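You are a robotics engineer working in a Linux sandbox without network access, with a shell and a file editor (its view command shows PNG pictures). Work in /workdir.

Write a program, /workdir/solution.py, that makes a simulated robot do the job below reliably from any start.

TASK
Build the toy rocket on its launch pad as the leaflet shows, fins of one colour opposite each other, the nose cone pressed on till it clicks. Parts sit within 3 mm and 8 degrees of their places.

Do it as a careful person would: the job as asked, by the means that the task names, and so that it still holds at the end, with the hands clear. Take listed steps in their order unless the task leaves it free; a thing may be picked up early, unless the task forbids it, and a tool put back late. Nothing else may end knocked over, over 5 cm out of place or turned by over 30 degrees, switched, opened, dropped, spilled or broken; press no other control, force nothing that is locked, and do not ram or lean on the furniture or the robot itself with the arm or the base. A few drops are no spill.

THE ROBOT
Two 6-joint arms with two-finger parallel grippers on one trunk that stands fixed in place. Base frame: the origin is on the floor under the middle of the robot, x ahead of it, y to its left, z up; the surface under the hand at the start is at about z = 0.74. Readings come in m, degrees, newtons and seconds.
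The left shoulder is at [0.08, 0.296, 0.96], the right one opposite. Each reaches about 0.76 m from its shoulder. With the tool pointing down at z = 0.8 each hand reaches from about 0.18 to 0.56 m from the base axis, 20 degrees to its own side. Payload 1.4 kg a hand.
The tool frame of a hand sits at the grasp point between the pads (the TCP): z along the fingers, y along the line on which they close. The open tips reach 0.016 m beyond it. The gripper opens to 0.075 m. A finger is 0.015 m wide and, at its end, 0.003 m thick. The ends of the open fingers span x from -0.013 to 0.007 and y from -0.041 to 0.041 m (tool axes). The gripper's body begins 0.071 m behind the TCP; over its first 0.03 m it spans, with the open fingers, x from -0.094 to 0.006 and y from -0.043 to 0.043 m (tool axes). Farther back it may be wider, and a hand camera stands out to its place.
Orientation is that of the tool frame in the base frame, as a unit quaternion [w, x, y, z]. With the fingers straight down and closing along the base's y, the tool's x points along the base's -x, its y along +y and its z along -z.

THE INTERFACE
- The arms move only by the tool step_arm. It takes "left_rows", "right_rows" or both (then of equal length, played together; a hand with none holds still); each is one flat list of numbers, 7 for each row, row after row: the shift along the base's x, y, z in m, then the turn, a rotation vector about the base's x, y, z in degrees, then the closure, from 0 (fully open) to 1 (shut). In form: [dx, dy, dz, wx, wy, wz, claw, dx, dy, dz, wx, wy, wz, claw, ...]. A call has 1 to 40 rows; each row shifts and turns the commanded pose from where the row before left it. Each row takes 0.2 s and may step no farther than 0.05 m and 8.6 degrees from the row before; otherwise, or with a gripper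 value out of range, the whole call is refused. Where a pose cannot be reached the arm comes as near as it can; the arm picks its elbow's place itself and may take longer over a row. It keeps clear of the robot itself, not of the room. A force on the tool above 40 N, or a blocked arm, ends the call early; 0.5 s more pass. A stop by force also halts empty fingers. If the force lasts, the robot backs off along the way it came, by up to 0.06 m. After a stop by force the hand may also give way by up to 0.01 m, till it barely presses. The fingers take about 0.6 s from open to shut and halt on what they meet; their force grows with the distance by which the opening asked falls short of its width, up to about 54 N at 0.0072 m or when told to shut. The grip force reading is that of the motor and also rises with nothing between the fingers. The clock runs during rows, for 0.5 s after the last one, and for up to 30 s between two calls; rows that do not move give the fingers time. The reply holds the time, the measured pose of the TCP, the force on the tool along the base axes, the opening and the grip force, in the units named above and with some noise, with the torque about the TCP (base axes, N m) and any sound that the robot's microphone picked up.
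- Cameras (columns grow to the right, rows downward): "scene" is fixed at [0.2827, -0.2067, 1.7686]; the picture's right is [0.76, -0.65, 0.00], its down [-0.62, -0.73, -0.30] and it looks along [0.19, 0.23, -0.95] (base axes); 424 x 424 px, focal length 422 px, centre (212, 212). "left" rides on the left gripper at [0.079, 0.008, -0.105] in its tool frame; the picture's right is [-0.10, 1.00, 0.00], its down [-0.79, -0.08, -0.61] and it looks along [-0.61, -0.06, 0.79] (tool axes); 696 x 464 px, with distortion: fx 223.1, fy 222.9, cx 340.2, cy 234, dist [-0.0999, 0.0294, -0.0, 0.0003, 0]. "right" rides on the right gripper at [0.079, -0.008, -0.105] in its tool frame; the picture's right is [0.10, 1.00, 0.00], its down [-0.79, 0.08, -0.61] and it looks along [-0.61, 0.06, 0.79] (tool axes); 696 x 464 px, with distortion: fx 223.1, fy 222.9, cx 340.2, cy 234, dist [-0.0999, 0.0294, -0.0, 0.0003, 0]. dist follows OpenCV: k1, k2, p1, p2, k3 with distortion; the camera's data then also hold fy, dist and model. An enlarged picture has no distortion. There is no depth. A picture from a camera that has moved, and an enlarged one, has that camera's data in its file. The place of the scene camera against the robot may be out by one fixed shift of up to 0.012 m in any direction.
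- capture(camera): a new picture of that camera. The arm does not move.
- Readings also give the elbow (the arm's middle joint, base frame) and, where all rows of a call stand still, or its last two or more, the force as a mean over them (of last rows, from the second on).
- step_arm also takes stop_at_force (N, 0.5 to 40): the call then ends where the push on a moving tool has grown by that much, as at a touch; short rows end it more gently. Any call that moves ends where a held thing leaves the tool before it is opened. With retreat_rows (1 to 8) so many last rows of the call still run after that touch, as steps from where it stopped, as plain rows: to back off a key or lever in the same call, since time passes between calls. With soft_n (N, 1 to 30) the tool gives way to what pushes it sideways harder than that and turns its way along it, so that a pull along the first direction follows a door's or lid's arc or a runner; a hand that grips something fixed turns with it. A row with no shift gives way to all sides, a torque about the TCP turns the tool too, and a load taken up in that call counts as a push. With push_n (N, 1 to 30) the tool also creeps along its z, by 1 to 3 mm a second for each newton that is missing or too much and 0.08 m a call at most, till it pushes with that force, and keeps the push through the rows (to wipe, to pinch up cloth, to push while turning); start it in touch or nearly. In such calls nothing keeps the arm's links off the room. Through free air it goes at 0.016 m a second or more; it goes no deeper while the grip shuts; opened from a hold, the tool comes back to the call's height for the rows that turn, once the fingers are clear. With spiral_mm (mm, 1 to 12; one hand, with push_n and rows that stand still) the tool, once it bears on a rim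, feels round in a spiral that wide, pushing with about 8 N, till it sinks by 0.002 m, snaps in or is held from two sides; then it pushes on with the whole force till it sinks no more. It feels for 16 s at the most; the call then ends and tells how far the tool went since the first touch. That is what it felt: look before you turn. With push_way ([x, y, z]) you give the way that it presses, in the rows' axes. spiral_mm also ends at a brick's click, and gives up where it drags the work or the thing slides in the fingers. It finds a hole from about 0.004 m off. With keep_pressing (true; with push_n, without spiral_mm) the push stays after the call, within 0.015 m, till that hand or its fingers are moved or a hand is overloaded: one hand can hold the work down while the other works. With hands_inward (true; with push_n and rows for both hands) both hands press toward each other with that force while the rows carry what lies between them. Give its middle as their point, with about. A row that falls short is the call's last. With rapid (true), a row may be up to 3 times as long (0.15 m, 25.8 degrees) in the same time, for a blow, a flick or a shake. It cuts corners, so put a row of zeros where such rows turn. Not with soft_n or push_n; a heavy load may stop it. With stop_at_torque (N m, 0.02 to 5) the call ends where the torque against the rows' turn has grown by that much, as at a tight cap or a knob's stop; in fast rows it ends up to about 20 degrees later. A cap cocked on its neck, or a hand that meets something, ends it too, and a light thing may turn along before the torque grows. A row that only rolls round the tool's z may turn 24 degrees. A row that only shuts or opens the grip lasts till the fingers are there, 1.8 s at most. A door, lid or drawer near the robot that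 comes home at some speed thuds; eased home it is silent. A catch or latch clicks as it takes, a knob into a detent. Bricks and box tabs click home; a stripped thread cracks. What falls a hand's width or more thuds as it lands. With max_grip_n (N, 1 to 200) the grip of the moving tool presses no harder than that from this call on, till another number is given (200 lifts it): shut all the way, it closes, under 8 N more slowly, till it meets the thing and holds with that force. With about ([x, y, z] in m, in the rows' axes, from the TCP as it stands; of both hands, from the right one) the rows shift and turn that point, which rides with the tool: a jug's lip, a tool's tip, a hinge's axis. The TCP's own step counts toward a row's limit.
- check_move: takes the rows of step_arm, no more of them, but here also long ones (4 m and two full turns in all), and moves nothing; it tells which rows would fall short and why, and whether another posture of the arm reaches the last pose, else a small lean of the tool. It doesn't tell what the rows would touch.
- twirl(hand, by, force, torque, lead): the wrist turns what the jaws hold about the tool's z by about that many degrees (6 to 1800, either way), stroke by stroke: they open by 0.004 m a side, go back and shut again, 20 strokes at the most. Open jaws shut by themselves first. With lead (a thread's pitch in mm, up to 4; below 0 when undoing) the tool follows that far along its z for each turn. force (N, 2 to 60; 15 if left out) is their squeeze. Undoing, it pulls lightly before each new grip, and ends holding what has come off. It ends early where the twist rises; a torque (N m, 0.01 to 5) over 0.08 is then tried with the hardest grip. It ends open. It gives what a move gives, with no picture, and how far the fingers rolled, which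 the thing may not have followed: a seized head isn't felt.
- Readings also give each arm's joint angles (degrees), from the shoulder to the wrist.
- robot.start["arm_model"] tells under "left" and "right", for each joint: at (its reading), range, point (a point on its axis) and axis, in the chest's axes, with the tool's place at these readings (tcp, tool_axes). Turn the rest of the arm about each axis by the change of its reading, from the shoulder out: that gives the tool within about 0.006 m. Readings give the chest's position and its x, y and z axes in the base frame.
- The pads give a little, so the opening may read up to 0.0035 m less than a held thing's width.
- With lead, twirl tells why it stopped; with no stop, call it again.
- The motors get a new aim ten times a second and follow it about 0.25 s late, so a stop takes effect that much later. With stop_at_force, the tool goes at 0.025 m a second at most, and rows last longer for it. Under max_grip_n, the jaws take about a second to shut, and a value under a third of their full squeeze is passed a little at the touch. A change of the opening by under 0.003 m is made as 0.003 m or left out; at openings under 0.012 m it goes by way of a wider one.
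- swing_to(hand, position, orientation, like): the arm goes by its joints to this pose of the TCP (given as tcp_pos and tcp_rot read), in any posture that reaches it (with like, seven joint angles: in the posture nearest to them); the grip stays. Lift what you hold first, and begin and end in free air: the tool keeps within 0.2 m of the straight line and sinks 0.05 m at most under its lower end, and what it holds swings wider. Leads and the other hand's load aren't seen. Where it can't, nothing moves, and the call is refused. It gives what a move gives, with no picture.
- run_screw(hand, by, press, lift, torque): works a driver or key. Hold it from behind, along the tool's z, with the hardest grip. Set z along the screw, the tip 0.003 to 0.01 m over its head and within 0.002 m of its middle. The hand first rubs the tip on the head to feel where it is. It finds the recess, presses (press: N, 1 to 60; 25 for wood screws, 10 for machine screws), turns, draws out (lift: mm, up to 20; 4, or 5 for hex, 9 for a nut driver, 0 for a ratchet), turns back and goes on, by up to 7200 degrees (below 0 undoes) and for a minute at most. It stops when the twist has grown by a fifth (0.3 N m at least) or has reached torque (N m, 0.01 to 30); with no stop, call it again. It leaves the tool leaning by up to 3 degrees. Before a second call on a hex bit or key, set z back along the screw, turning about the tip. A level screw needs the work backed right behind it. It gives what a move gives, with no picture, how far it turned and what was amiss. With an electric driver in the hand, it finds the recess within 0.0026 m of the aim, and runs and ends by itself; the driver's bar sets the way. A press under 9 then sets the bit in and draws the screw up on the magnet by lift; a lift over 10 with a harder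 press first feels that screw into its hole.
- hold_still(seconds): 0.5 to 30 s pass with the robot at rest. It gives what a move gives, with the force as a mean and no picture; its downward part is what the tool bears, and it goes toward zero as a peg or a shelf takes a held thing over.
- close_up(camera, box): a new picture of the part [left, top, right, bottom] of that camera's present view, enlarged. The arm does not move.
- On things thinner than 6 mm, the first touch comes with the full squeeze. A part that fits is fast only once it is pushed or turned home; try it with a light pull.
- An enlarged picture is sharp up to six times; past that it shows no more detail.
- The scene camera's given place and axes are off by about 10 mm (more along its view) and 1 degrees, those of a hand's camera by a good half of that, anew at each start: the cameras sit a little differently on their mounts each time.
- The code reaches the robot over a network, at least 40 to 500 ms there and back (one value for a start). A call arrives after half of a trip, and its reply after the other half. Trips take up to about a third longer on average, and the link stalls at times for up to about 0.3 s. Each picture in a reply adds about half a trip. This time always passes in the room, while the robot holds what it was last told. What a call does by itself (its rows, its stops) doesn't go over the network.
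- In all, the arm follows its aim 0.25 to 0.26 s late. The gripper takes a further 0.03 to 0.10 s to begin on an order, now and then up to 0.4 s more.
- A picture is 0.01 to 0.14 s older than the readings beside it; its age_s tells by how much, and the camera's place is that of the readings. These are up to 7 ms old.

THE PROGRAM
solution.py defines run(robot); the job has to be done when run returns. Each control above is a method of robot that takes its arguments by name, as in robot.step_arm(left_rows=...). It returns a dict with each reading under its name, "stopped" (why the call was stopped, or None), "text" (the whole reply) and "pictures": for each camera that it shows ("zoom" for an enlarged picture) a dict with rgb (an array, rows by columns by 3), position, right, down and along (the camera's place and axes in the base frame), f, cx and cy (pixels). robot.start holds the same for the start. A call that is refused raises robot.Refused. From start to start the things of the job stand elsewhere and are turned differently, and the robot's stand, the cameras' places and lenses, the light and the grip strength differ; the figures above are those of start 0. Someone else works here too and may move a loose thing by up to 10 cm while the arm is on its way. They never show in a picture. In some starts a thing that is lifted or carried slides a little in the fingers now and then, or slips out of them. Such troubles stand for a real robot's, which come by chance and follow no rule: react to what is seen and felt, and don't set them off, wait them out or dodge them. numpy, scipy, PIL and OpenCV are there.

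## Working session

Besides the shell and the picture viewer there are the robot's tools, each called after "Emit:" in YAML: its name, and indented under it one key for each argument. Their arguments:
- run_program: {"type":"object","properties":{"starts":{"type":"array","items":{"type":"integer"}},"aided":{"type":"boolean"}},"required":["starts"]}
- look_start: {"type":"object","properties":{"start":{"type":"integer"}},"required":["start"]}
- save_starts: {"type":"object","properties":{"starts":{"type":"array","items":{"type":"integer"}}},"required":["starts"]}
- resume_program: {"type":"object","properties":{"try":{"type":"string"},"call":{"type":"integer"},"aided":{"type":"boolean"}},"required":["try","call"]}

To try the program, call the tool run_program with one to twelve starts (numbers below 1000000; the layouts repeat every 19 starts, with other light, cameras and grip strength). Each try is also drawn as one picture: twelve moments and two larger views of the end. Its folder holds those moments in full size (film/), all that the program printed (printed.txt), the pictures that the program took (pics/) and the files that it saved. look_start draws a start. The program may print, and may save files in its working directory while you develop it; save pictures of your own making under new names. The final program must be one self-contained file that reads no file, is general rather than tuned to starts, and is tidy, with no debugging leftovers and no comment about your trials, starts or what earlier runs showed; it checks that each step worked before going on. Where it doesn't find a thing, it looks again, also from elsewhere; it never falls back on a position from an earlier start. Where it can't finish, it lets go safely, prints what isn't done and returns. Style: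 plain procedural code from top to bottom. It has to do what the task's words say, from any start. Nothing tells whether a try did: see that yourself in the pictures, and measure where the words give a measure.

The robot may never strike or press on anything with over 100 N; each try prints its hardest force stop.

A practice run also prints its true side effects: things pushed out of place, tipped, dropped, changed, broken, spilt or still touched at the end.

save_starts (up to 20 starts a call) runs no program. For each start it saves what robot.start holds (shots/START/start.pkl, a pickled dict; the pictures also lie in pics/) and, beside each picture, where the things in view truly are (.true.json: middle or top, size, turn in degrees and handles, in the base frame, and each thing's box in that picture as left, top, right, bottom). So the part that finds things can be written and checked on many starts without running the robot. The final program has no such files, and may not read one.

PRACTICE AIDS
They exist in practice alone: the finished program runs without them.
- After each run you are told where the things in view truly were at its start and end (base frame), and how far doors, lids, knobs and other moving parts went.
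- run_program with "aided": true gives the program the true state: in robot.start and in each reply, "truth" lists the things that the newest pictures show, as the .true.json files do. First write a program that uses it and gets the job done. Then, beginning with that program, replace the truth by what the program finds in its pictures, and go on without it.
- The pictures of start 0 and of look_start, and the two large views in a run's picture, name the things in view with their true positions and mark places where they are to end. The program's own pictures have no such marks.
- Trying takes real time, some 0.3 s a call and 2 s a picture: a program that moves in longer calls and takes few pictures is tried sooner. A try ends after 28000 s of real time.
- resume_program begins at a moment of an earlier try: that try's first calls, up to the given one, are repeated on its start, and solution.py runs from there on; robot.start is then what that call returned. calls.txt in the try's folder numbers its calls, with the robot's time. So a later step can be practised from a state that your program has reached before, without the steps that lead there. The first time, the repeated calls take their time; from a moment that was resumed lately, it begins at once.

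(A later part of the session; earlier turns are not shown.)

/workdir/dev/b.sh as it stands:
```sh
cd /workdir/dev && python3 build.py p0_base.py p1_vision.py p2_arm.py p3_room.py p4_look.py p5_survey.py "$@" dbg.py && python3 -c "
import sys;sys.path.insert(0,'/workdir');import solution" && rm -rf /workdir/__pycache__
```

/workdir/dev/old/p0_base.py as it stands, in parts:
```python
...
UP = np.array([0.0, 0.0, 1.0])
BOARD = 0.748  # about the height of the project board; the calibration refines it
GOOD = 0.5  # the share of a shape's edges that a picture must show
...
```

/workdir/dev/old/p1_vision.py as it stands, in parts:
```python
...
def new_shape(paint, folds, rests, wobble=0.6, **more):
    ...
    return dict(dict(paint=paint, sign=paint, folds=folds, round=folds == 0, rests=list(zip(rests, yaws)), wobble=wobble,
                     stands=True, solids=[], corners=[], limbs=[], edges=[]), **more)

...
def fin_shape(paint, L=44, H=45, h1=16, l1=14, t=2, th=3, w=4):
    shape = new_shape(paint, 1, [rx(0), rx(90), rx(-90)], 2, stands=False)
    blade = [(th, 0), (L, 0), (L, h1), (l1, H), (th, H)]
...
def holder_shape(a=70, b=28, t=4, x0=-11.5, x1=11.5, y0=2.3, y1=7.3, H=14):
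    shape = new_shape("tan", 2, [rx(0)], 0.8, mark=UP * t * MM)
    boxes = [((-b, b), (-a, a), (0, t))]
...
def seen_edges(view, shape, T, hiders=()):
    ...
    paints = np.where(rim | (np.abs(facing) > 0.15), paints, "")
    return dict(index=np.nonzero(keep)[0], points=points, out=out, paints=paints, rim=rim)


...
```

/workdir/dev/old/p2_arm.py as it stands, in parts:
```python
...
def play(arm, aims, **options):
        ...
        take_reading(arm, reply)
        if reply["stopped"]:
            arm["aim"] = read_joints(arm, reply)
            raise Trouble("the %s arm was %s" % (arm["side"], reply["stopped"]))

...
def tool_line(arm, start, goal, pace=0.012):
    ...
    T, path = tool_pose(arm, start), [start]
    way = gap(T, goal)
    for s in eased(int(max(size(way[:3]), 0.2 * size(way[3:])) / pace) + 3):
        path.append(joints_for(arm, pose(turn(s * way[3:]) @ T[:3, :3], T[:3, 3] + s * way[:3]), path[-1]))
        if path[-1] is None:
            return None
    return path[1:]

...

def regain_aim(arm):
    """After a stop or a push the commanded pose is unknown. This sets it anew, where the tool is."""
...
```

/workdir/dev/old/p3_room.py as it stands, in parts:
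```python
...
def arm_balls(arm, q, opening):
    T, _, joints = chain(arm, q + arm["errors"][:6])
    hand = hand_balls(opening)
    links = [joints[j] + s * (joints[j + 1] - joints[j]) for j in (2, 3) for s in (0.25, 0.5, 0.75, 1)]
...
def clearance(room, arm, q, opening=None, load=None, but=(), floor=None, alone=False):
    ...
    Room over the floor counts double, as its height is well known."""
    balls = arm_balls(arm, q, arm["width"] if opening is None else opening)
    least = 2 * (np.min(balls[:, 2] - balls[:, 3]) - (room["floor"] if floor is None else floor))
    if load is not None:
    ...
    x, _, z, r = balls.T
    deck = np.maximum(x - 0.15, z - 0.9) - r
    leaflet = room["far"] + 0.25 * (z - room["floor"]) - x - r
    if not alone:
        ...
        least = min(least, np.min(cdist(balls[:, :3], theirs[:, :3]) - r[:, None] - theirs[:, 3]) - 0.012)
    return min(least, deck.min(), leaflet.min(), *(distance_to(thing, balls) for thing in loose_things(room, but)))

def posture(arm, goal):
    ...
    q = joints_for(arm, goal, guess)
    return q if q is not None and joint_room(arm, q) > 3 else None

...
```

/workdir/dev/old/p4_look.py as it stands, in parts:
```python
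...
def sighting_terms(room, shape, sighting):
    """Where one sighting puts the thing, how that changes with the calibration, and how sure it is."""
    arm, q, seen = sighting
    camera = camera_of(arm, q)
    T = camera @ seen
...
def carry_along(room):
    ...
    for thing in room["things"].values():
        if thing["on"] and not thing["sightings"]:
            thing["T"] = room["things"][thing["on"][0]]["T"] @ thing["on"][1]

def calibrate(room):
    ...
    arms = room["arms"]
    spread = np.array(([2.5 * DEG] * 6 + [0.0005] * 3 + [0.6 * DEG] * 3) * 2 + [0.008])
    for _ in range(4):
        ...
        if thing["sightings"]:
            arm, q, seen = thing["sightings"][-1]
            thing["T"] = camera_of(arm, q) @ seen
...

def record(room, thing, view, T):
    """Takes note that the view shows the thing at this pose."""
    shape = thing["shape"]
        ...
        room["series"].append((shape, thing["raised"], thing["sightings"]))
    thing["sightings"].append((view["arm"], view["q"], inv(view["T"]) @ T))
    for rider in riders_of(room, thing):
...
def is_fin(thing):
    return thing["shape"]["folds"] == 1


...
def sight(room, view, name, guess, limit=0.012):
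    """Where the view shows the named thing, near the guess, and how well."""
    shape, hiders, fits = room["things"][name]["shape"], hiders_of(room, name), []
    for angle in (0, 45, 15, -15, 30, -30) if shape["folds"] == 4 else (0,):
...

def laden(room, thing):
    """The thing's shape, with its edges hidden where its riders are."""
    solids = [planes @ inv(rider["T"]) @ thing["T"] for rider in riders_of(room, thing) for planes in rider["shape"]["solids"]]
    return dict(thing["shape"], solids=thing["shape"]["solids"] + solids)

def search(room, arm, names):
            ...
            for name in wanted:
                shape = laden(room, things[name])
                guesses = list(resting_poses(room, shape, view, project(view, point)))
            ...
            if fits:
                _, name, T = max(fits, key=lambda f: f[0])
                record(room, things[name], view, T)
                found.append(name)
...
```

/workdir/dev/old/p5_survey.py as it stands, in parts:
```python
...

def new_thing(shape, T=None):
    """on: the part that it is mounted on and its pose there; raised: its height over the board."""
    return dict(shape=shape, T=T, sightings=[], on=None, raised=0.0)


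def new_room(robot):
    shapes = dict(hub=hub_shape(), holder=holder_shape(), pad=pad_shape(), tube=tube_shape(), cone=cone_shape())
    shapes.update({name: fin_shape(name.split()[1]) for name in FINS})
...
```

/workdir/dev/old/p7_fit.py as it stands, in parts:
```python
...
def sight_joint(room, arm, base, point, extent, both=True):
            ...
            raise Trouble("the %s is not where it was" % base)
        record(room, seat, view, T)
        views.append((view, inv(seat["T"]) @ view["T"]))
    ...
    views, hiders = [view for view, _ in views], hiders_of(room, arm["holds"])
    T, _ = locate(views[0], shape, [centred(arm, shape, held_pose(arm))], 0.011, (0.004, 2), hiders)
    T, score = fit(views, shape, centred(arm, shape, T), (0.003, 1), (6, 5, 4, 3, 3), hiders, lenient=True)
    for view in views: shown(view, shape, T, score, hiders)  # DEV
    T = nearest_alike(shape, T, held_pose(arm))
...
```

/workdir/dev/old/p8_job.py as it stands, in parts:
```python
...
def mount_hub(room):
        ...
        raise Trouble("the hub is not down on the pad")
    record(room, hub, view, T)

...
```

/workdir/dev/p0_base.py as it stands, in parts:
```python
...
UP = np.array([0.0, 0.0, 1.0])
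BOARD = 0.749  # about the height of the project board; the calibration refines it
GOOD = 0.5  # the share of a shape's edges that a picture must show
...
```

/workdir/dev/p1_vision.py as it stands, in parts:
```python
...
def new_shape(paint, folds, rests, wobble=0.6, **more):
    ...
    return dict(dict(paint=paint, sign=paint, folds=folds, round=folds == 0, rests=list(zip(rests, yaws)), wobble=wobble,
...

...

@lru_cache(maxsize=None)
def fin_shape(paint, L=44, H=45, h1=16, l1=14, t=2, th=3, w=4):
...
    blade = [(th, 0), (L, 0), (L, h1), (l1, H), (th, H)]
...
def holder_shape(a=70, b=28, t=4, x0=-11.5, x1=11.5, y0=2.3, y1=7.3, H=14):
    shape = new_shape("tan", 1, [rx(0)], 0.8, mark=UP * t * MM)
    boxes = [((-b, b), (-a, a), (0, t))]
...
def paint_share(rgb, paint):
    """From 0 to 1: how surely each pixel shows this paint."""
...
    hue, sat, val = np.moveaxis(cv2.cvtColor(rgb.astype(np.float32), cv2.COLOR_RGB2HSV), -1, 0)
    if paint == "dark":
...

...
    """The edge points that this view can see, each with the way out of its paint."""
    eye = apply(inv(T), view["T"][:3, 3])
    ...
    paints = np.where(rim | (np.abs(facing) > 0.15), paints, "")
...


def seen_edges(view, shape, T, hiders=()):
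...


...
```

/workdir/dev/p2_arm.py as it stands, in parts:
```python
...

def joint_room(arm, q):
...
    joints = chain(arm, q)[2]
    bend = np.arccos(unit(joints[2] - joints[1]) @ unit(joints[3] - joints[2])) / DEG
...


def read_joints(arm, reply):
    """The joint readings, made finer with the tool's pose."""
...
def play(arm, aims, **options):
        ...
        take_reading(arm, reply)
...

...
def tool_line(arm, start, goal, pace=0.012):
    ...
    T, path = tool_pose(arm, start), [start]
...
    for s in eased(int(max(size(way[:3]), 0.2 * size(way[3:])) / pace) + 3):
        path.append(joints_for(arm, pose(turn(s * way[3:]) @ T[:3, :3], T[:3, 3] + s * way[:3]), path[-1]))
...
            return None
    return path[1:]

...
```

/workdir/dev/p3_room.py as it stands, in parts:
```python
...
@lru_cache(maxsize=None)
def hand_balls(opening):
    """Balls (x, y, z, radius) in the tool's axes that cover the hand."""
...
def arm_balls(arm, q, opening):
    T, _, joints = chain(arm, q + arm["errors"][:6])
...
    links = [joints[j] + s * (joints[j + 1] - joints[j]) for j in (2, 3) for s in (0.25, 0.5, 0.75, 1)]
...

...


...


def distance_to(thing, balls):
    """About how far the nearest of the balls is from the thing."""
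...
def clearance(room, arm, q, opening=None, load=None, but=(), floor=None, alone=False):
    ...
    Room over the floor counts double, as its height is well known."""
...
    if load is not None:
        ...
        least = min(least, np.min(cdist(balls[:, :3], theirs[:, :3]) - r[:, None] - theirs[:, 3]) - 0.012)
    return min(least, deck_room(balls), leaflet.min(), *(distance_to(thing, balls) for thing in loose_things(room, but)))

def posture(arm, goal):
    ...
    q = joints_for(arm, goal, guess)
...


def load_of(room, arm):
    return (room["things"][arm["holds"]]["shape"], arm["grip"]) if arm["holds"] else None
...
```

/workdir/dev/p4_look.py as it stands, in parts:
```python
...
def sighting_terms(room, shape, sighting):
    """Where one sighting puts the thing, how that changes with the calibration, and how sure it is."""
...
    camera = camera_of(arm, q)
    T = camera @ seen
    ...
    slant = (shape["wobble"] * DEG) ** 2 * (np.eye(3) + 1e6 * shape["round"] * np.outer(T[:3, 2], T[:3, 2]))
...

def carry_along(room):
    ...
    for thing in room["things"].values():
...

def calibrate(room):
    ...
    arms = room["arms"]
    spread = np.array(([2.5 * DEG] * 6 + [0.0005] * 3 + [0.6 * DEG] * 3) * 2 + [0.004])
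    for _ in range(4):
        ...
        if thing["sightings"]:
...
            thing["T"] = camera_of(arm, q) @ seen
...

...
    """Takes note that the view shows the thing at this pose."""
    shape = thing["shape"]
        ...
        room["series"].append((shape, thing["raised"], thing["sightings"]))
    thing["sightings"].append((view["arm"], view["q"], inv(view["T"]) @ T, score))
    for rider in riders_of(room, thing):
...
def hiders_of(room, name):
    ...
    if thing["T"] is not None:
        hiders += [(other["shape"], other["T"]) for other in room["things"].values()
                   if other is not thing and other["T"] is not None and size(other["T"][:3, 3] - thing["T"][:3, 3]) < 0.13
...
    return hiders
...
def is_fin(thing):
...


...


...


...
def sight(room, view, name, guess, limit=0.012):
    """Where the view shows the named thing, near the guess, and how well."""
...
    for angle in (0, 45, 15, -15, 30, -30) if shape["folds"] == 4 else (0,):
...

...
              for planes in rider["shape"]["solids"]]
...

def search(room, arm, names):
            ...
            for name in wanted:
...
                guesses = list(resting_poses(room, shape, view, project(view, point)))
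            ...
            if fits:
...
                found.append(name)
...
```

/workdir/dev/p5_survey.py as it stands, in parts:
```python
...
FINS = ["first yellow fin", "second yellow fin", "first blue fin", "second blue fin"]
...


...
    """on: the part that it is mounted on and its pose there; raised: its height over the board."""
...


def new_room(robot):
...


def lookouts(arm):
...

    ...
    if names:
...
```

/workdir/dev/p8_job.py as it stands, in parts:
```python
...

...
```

```bash
cd /workdir/dev && mkdir -p old && cp p*.py old/ && cat > e1.py <<'E'
from ed import *
# ---- base / vision
sub('p0_base.py','BOARD = 0.748','BOARD = 0.749')
sub('p1_vision.py','stands=True, solids=[], corners=[], limbs=[], edges=[]), **more)','stands=True, solids=[], corners=[], limbs=[], edges=[], cargo=[]), **more)')
sub('p1_vision.py','def fin_shape(','@lru_cache(maxsize=None)\ndef fin_shape(')
sub('p1_vision.py','shape = new_shape(paint, 1, [rx(0), rx(90), rx(-90)], 2, stands=False)','shape = new_shape(paint, 1, [rx(0), rx(90), rx(-90)], 2, stands=False, fin=True)')
sub('p1_vision.py','new_shape("tan", 2, [rx(0)]','new_shape("tan", 1, [rx(0)]')
sub('p1_vision.py','''    hue, sat, val = np.moveaxis''','''    if " or " in paint:
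        return np.maximum(*(paint_share(rgb, one) for one in paint.split(" or ")))
    hue, sat, val = np.moveaxis''')
sub('p1_vision.py','''def seen_edges(view, shape, T, hiders=()):
    """The edge points that this view can see, each with the way out of its paint."""''','''def own_edges(view, shape, T, hiders):
    """The edge points that this view can see, each with the way out of its paint."""''')
sub('p1_vision.py','''    return dict(index=np.nonzero(keep)[0], points=points, out=out, paints=paints, rim=rim)
''','''    return dict(points=points, out=out, paints=paints, rim=rim)


def seen_edges(view, shape, T, hiders=()):
    """The seen edges of the shape together with those of its cargo (shapes, and their poses on it)."""
    parts, sets = [(shape, np.eye(4)), *shape["cargo"]], []
    for k, (part, place) in enumerate(parts):
        edges = own_edges(view, part, T @ place, [*hiders, *((other, T @ at) for other, at in parts[:k] + parts[k + 1:])])
        sets.append(dict(edges, points=apply(place, edges["points"]), out=edges["out"] @ place[:3, :3].T))
    return {key: np.concatenate([edges[key] for edges in sets]) for key in sets[0]}
''')
# ---- arm
cut('p2_arm.py','def regain_aim','$END','') if False else None
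s=open('p2_arm.py').read();s=s[:s.index('def regain_aim')].rstrip('\n')+'\n';open('p2_arm.py','w').write(s)
sub('p2_arm.py','''        if reply["stopped"]:
            arm["aim"] = read_joints(arm, reply)
            raise Trouble("the %s arm was %s" % (arm["side"], reply["stopped"]))''','''        if reply["stopped"] or "out of reach" in reply["text"]:
            arm["aim"], arm["slack"] = read_joints(arm, reply), np.array([-SLACK, SLACK])
            raise Trouble("the %s arm was %s" % (arm["side"], reply["stopped"] or "at the end of its reach"))''')
sub('p2_arm.py','''def read_joints(arm, reply):''','''def joint_room(arm, q):
    """Degrees to the nearest joint limit, or to the stretched or folded elbow."""
    joints = chain(arm, q)[2]
    bend = np.arccos(unit(joints[2] - joints[1]) @ unit(joints[3] - joints[2])) / DEG
    return min(np.min(q - arm["limits"][:, 0]) / DEG, np.min(arm["limits"][:, 1] - q) / DEG, bend - 25, 160 - q[2] / DEG)


def read_joints(arm, reply):''')
sub('p2_arm.py','''    way = gap(T, goal)
    for s in eased''','''    way, least = gap(T, goal), min(2, joint_room(arm, start) - 0.1)
    for s in eased''')
sub('p2_arm.py','''        if path[-1] is None:
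            return None
    return path[1:]''','''        if path[-1] is None or joint_room(arm, path[-1]) < least:
            return None
    return path[1:]''')
# ---- room
s=open('p3_room.py').read();a=s.index('def joint_room');b=s.index('def load_of');s=s[:a]+s[b:];open('p3_room.py','w').write(s)
sub('p3_room.py','def hand_balls(','@lru_cache(maxsize=None)\ndef hand_balls(')
sub('p3_room.py','''def distance_to(thing, balls):''','''def deck_room(balls):
    """The room between the balls and the deck that the arms stand on."""
    return np.min(np.maximum(balls[:, 0] - 0.155, balls[:, 2] - 0.9) - balls[:, 3])


def body_room(arm, q, opening):
    """The room between the hand and the robot's body. The robot goes by its readings for that."""
    balls = arm_balls(arm, q - arm["errors"][:6], opening)[:-8]
    return min(deck_room(balls), np.min(np.linalg.norm(balls[:, :3] - chain(arm, q)[2][1], axis=1) - balls[:, 3]) - 0.055)


def distance_to(thing, balls):''')
sub('p3_room.py','''    balls = arm_balls(arm, q, arm["width"] if opening is None else opening)
    least = 2 * (np.min(balls[:, 2] - balls[:, 3]) - (room["floor"] if floor is None else floor))''','''    opening = arm["width"] if opening is None else opening
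    balls = arm_balls(arm, q, opening)
    least = min(body_room(arm, q, opening), 2 * (np.min(balls[:, 2] - balls[:, 3]) - (room["floor"] if floor is None else floor)))''')
sub('p3_room.py','''    deck = np.maximum(x - 0.15, z - 0.9) - r
''','')
sub('p3_room.py','return min(least, deck.min(), leaflet.min()','return min(least, deck_room(balls), leaflet.min()')
sub('p3_room.py','hand = hand_balls(opening)','hand = hand_balls(round(opening, 3))')
sub('p3_room.py','return q if q is not None and joint_room(arm, q) > 3 else None','return q if q is not None and joint_room(arm, q) > 3 and body_room(arm, q, 0.03) > 0 else None')
# ---- look
sub('p4_look.py','''    arm, q, seen = sighting
''','''    arm, q, seen, score = sighting
''')
sub('p4_look.py','return T, rates, np.linalg.inv(np.block([[place, zero], [zero, slant]]))','return T, rates, np.linalg.inv(np.block([[place, zero], [zero, slant]])) * (0.05 + ramp(score, 0.55, 0.8))')
sub('p4_look.py','''        if thing["on"] and not thing["sightings"]:
            thing["T"] = room["things"][thing["on"][0]]["T"] @ thing["on"][1]''','''        base = thing["on"] and room["things"][thing["on"][0]]
        if base and base["T"] is not None and not thing["sightings"]:
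            thing["T"] = base["T"] @ thing["on"][1]''')
sub('p4_look.py','* 2 + [0.008])','* 2 + [0.004])')
sub('p4_look.py','arm, q, seen = thing["sightings"][-1]','arm, q, seen, _ = thing["sightings"][-1]')
sub('p4_look.py','def record(room, thing, view, T):','def record(room, thing, view, T, score):')
sub('p4_look.py','view["q"], inv(view["T"]) @ T))','view["q"], inv(view["T"]) @ T, score))')
sub('p4_look.py','''        hiders += [(other["shape"], other["T"]) for other in room["things"].values()
                   if other is not thing and other["T"] is not None and size(other["T"][:3, 3] - thing["T"][:3, 3]) < 0.13]''','''        hiders += [(other["shape"], other["T"]) for other in room["things"].values()
                   if other is not thing and other["T"] is not None and size(other["T"][:3, 3] - thing["T"][:3, 3]) < 0.13
                   and not (name == "holder" and in_holder(other))]''')
sub('p4_look.py','''    return thing["shape"]["folds"] == 1
''','''    return "fin" in thing["shape"]


def in_holder(thing):
    return bool(thing["on"]) and thing["on"][0] == "holder"


def appearance(room, name):
    """The named thing's shape. The holder is seen together with its fins."""
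    cargo = [(fin_shape("yellow or blue"), fin["on"][1]) for fin in room["things"].values() if name == "holder" and in_holder(fin)]
    return dict(room["things"][name]["shape"], cargo=cargo)
''')
sub('p4_look.py','shape, hiders, fits = room["things"][name]["shape"], hiders_of(room, name), []','shape, hiders, fits = appearance(room, name), hiders_of(room, name), []')
sub('p4_look.py','''    record(room, thing, view, T)
    return view''','''    record(room, thing, view, T, score)
    return view''')
sub('p4_look.py','''def laden(room, thing):
    """The thing's shape, with its edges hidden where its riders are."""
    solids = [planes @ inv(rider["T"]) @ thing["T"] for rider in riders_of(room, thing) for planes in rider["shape"]["solids"]]
    return dict(thing["shape"], solids=thing["shape"]["solids"] + solids)''','''def laden(room, name):
    """The named thing's appearance, with its edges hidden where parts are mounted on it."""
    thing, shape = room["things"][name], appearance(room, name)
    solids = [planes @ inv(rider["T"]) @ thing["T"] for rider in riders_of(room, thing) if not in_holder(rider)
              for planes in rider["shape"]["solids"]]
    return dict(shape, solids=shape["solids"] + solids)''')
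sub('p4_look.py','shape = laden(room, things[name])','shape = laden(room, name)')
sub('p4_look.py','''                _, name, T = max(fits, key=lambda f: f[0])
                record(room, things[name], view, T)''','''                score, name, T = max(fits, key=lambda f: f[0])
                record(room, things[name], view, T, score)''')
# ---- survey
sub('p5_survey.py','''

def new_thing(shape, T=None):
    """on: the part that it is mounted on and its pose there; raised: its height over the board."""
    return dict(shape=shape, T=T, sightings=[], on=None, raised=0.0)
''','''HOLDER_PLACES = [pose(rz(180), [0.024, y, 0.004]) for y in (0.054, 0.018, -0.018, -0.054)]


def new_thing(shape, on=None):
    """on: the part that it is mounted on and its pose there; raised: its height over the board."""
    return dict(shape=shape, T=None, sightings=[], on=on, raised=0.0)
''')
cut('p5_survey.py','    shapes = dict(hub=','def lookouts','''    things = dict(pad=new_thing(pad_shape()), hub=new_thing(hub_shape()), holder=new_thing(holder_shape()),
                  tube=new_thing(tube_shape()), cone=new_thing(cone_shape()))
    things.update({name: new_thing(fin_shape(name.split()[1]), ("holder", place)) for name, place in zip(FINS, HOLDER_PLACES)})
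    return dict(arms=[new_arm(robot, "left"), new_arm(robot, "right")], things=things, floor=BOARD, far=0.62,
                series=[], wide=[], stray=0.07, leeway=400, doubt=0, dice=np.random.default_rng(0))


''')
s=open('p5_survey.py').read();s=s[:s.index('def find_fins')]+'''def find_fins(room):
    """Looks which fin stands in each place of the holder, and searches the table for the rest."""
    arm, things, holder = room["arms"][1], room["things"], room["things"]["holder"]
    names, places = [name for name in FINS if name not in rocket_parts(room) and not holding(room, name)], list(HOLDER_PLACES)
    for aside in (45, -40):
        if not names:
            return
        go_home(room, room["arms"][0])
        look_from(room, arm, middle_of(holder) + 0.015 * UP, aside, 10, 0.22)
        view = spot(room, arm, "holder", 0.02)
        for place in list(places):
            hiders = [(holder["shape"], holder["T"])]
            hiders += [(fin_shape("blue"), holder["T"] @ other) for other in HOLDER_PLACES if other is not place]
            fits = [(locate(view, things[name]["shape"], [holder["T"] @ place], 0.006, (0.002, 2), hiders)[1], name) for name in names]
            score, name = max(fits, key=lambda f: f[0], default=(0, None))
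            note("fin", name, np.array([f[0] for f in fits]))  # DEV
            if score > 0.45:
                things[name].update(on=("holder", place), sightings=[])
                names, places = [n for n in names if n != name], [p for p in places if p is not place]
        for name in names:
            things[name].update(on=None, T=None, sightings=[])
        carry_along(room)
    if names:
        go_home(room, arm)
        look_round(room, names)
''';open('p5_survey.py','w').write(s)
sub('p7_fit.py','record(room, seat, view, T)','record(room, seat, view, T, score)')
sub('p8_job.py','record(room, hub, view, T)','record(room, hub, view, T, score)')
sub('p7_fit.py','''    T, _ = locate(views[0], shape, [centred(arm, shape, held_pose(arm))], 0.011, (0.004, 2), hiders)
    T, score = fit(views, shape, centred(arm, shape, T), (0.003, 1), (6, 5, 4, 3, 3), hiders, lenient=True)
''','''    guess, fits = centred(arm, shape, held_pose(arm)), []
    for view in views:
        for T in (fit([view], shape, guess, (0.004, 2), hiders=hiders)[0], locate(view, shape, [guess], 0.011, (0.004, 2), hiders)[0]):
            fits.append(fit(views, shape, centred(arm, shape, T), (0.003, 1), (6, 5, 4, 3, 3), hiders, lenient=True))
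    T, score = max(fits, key=lambda f: f[1])
''')
E
cat ed.py; python3 e1.py && grep -n "folds\"\] == 1" p*.py
```

```text
def sub(f,a,b,n=1):
    f='/workdir/dev/'+f;s=open(f).read();assert s.count(a)>=1,(f,a);open(f,'w').write(s.replace(a,b,n))
def cut(f,a,b,new):
    f='/workdir/dev/'+f;s=open(f).read();i=s.index(a);j=s.index(b,i+1) if b else len(s);open(f,'w').write(s[:i]+new+s[j:])
p6_grip.py:125:    axis = T[:3, 1 if shape["folds"] == 1 else 2]
p6_grip.py:127:    T = turned(T, turn_onto(axis, along if shape["folds"] == 1 else axis - along), middle)
```

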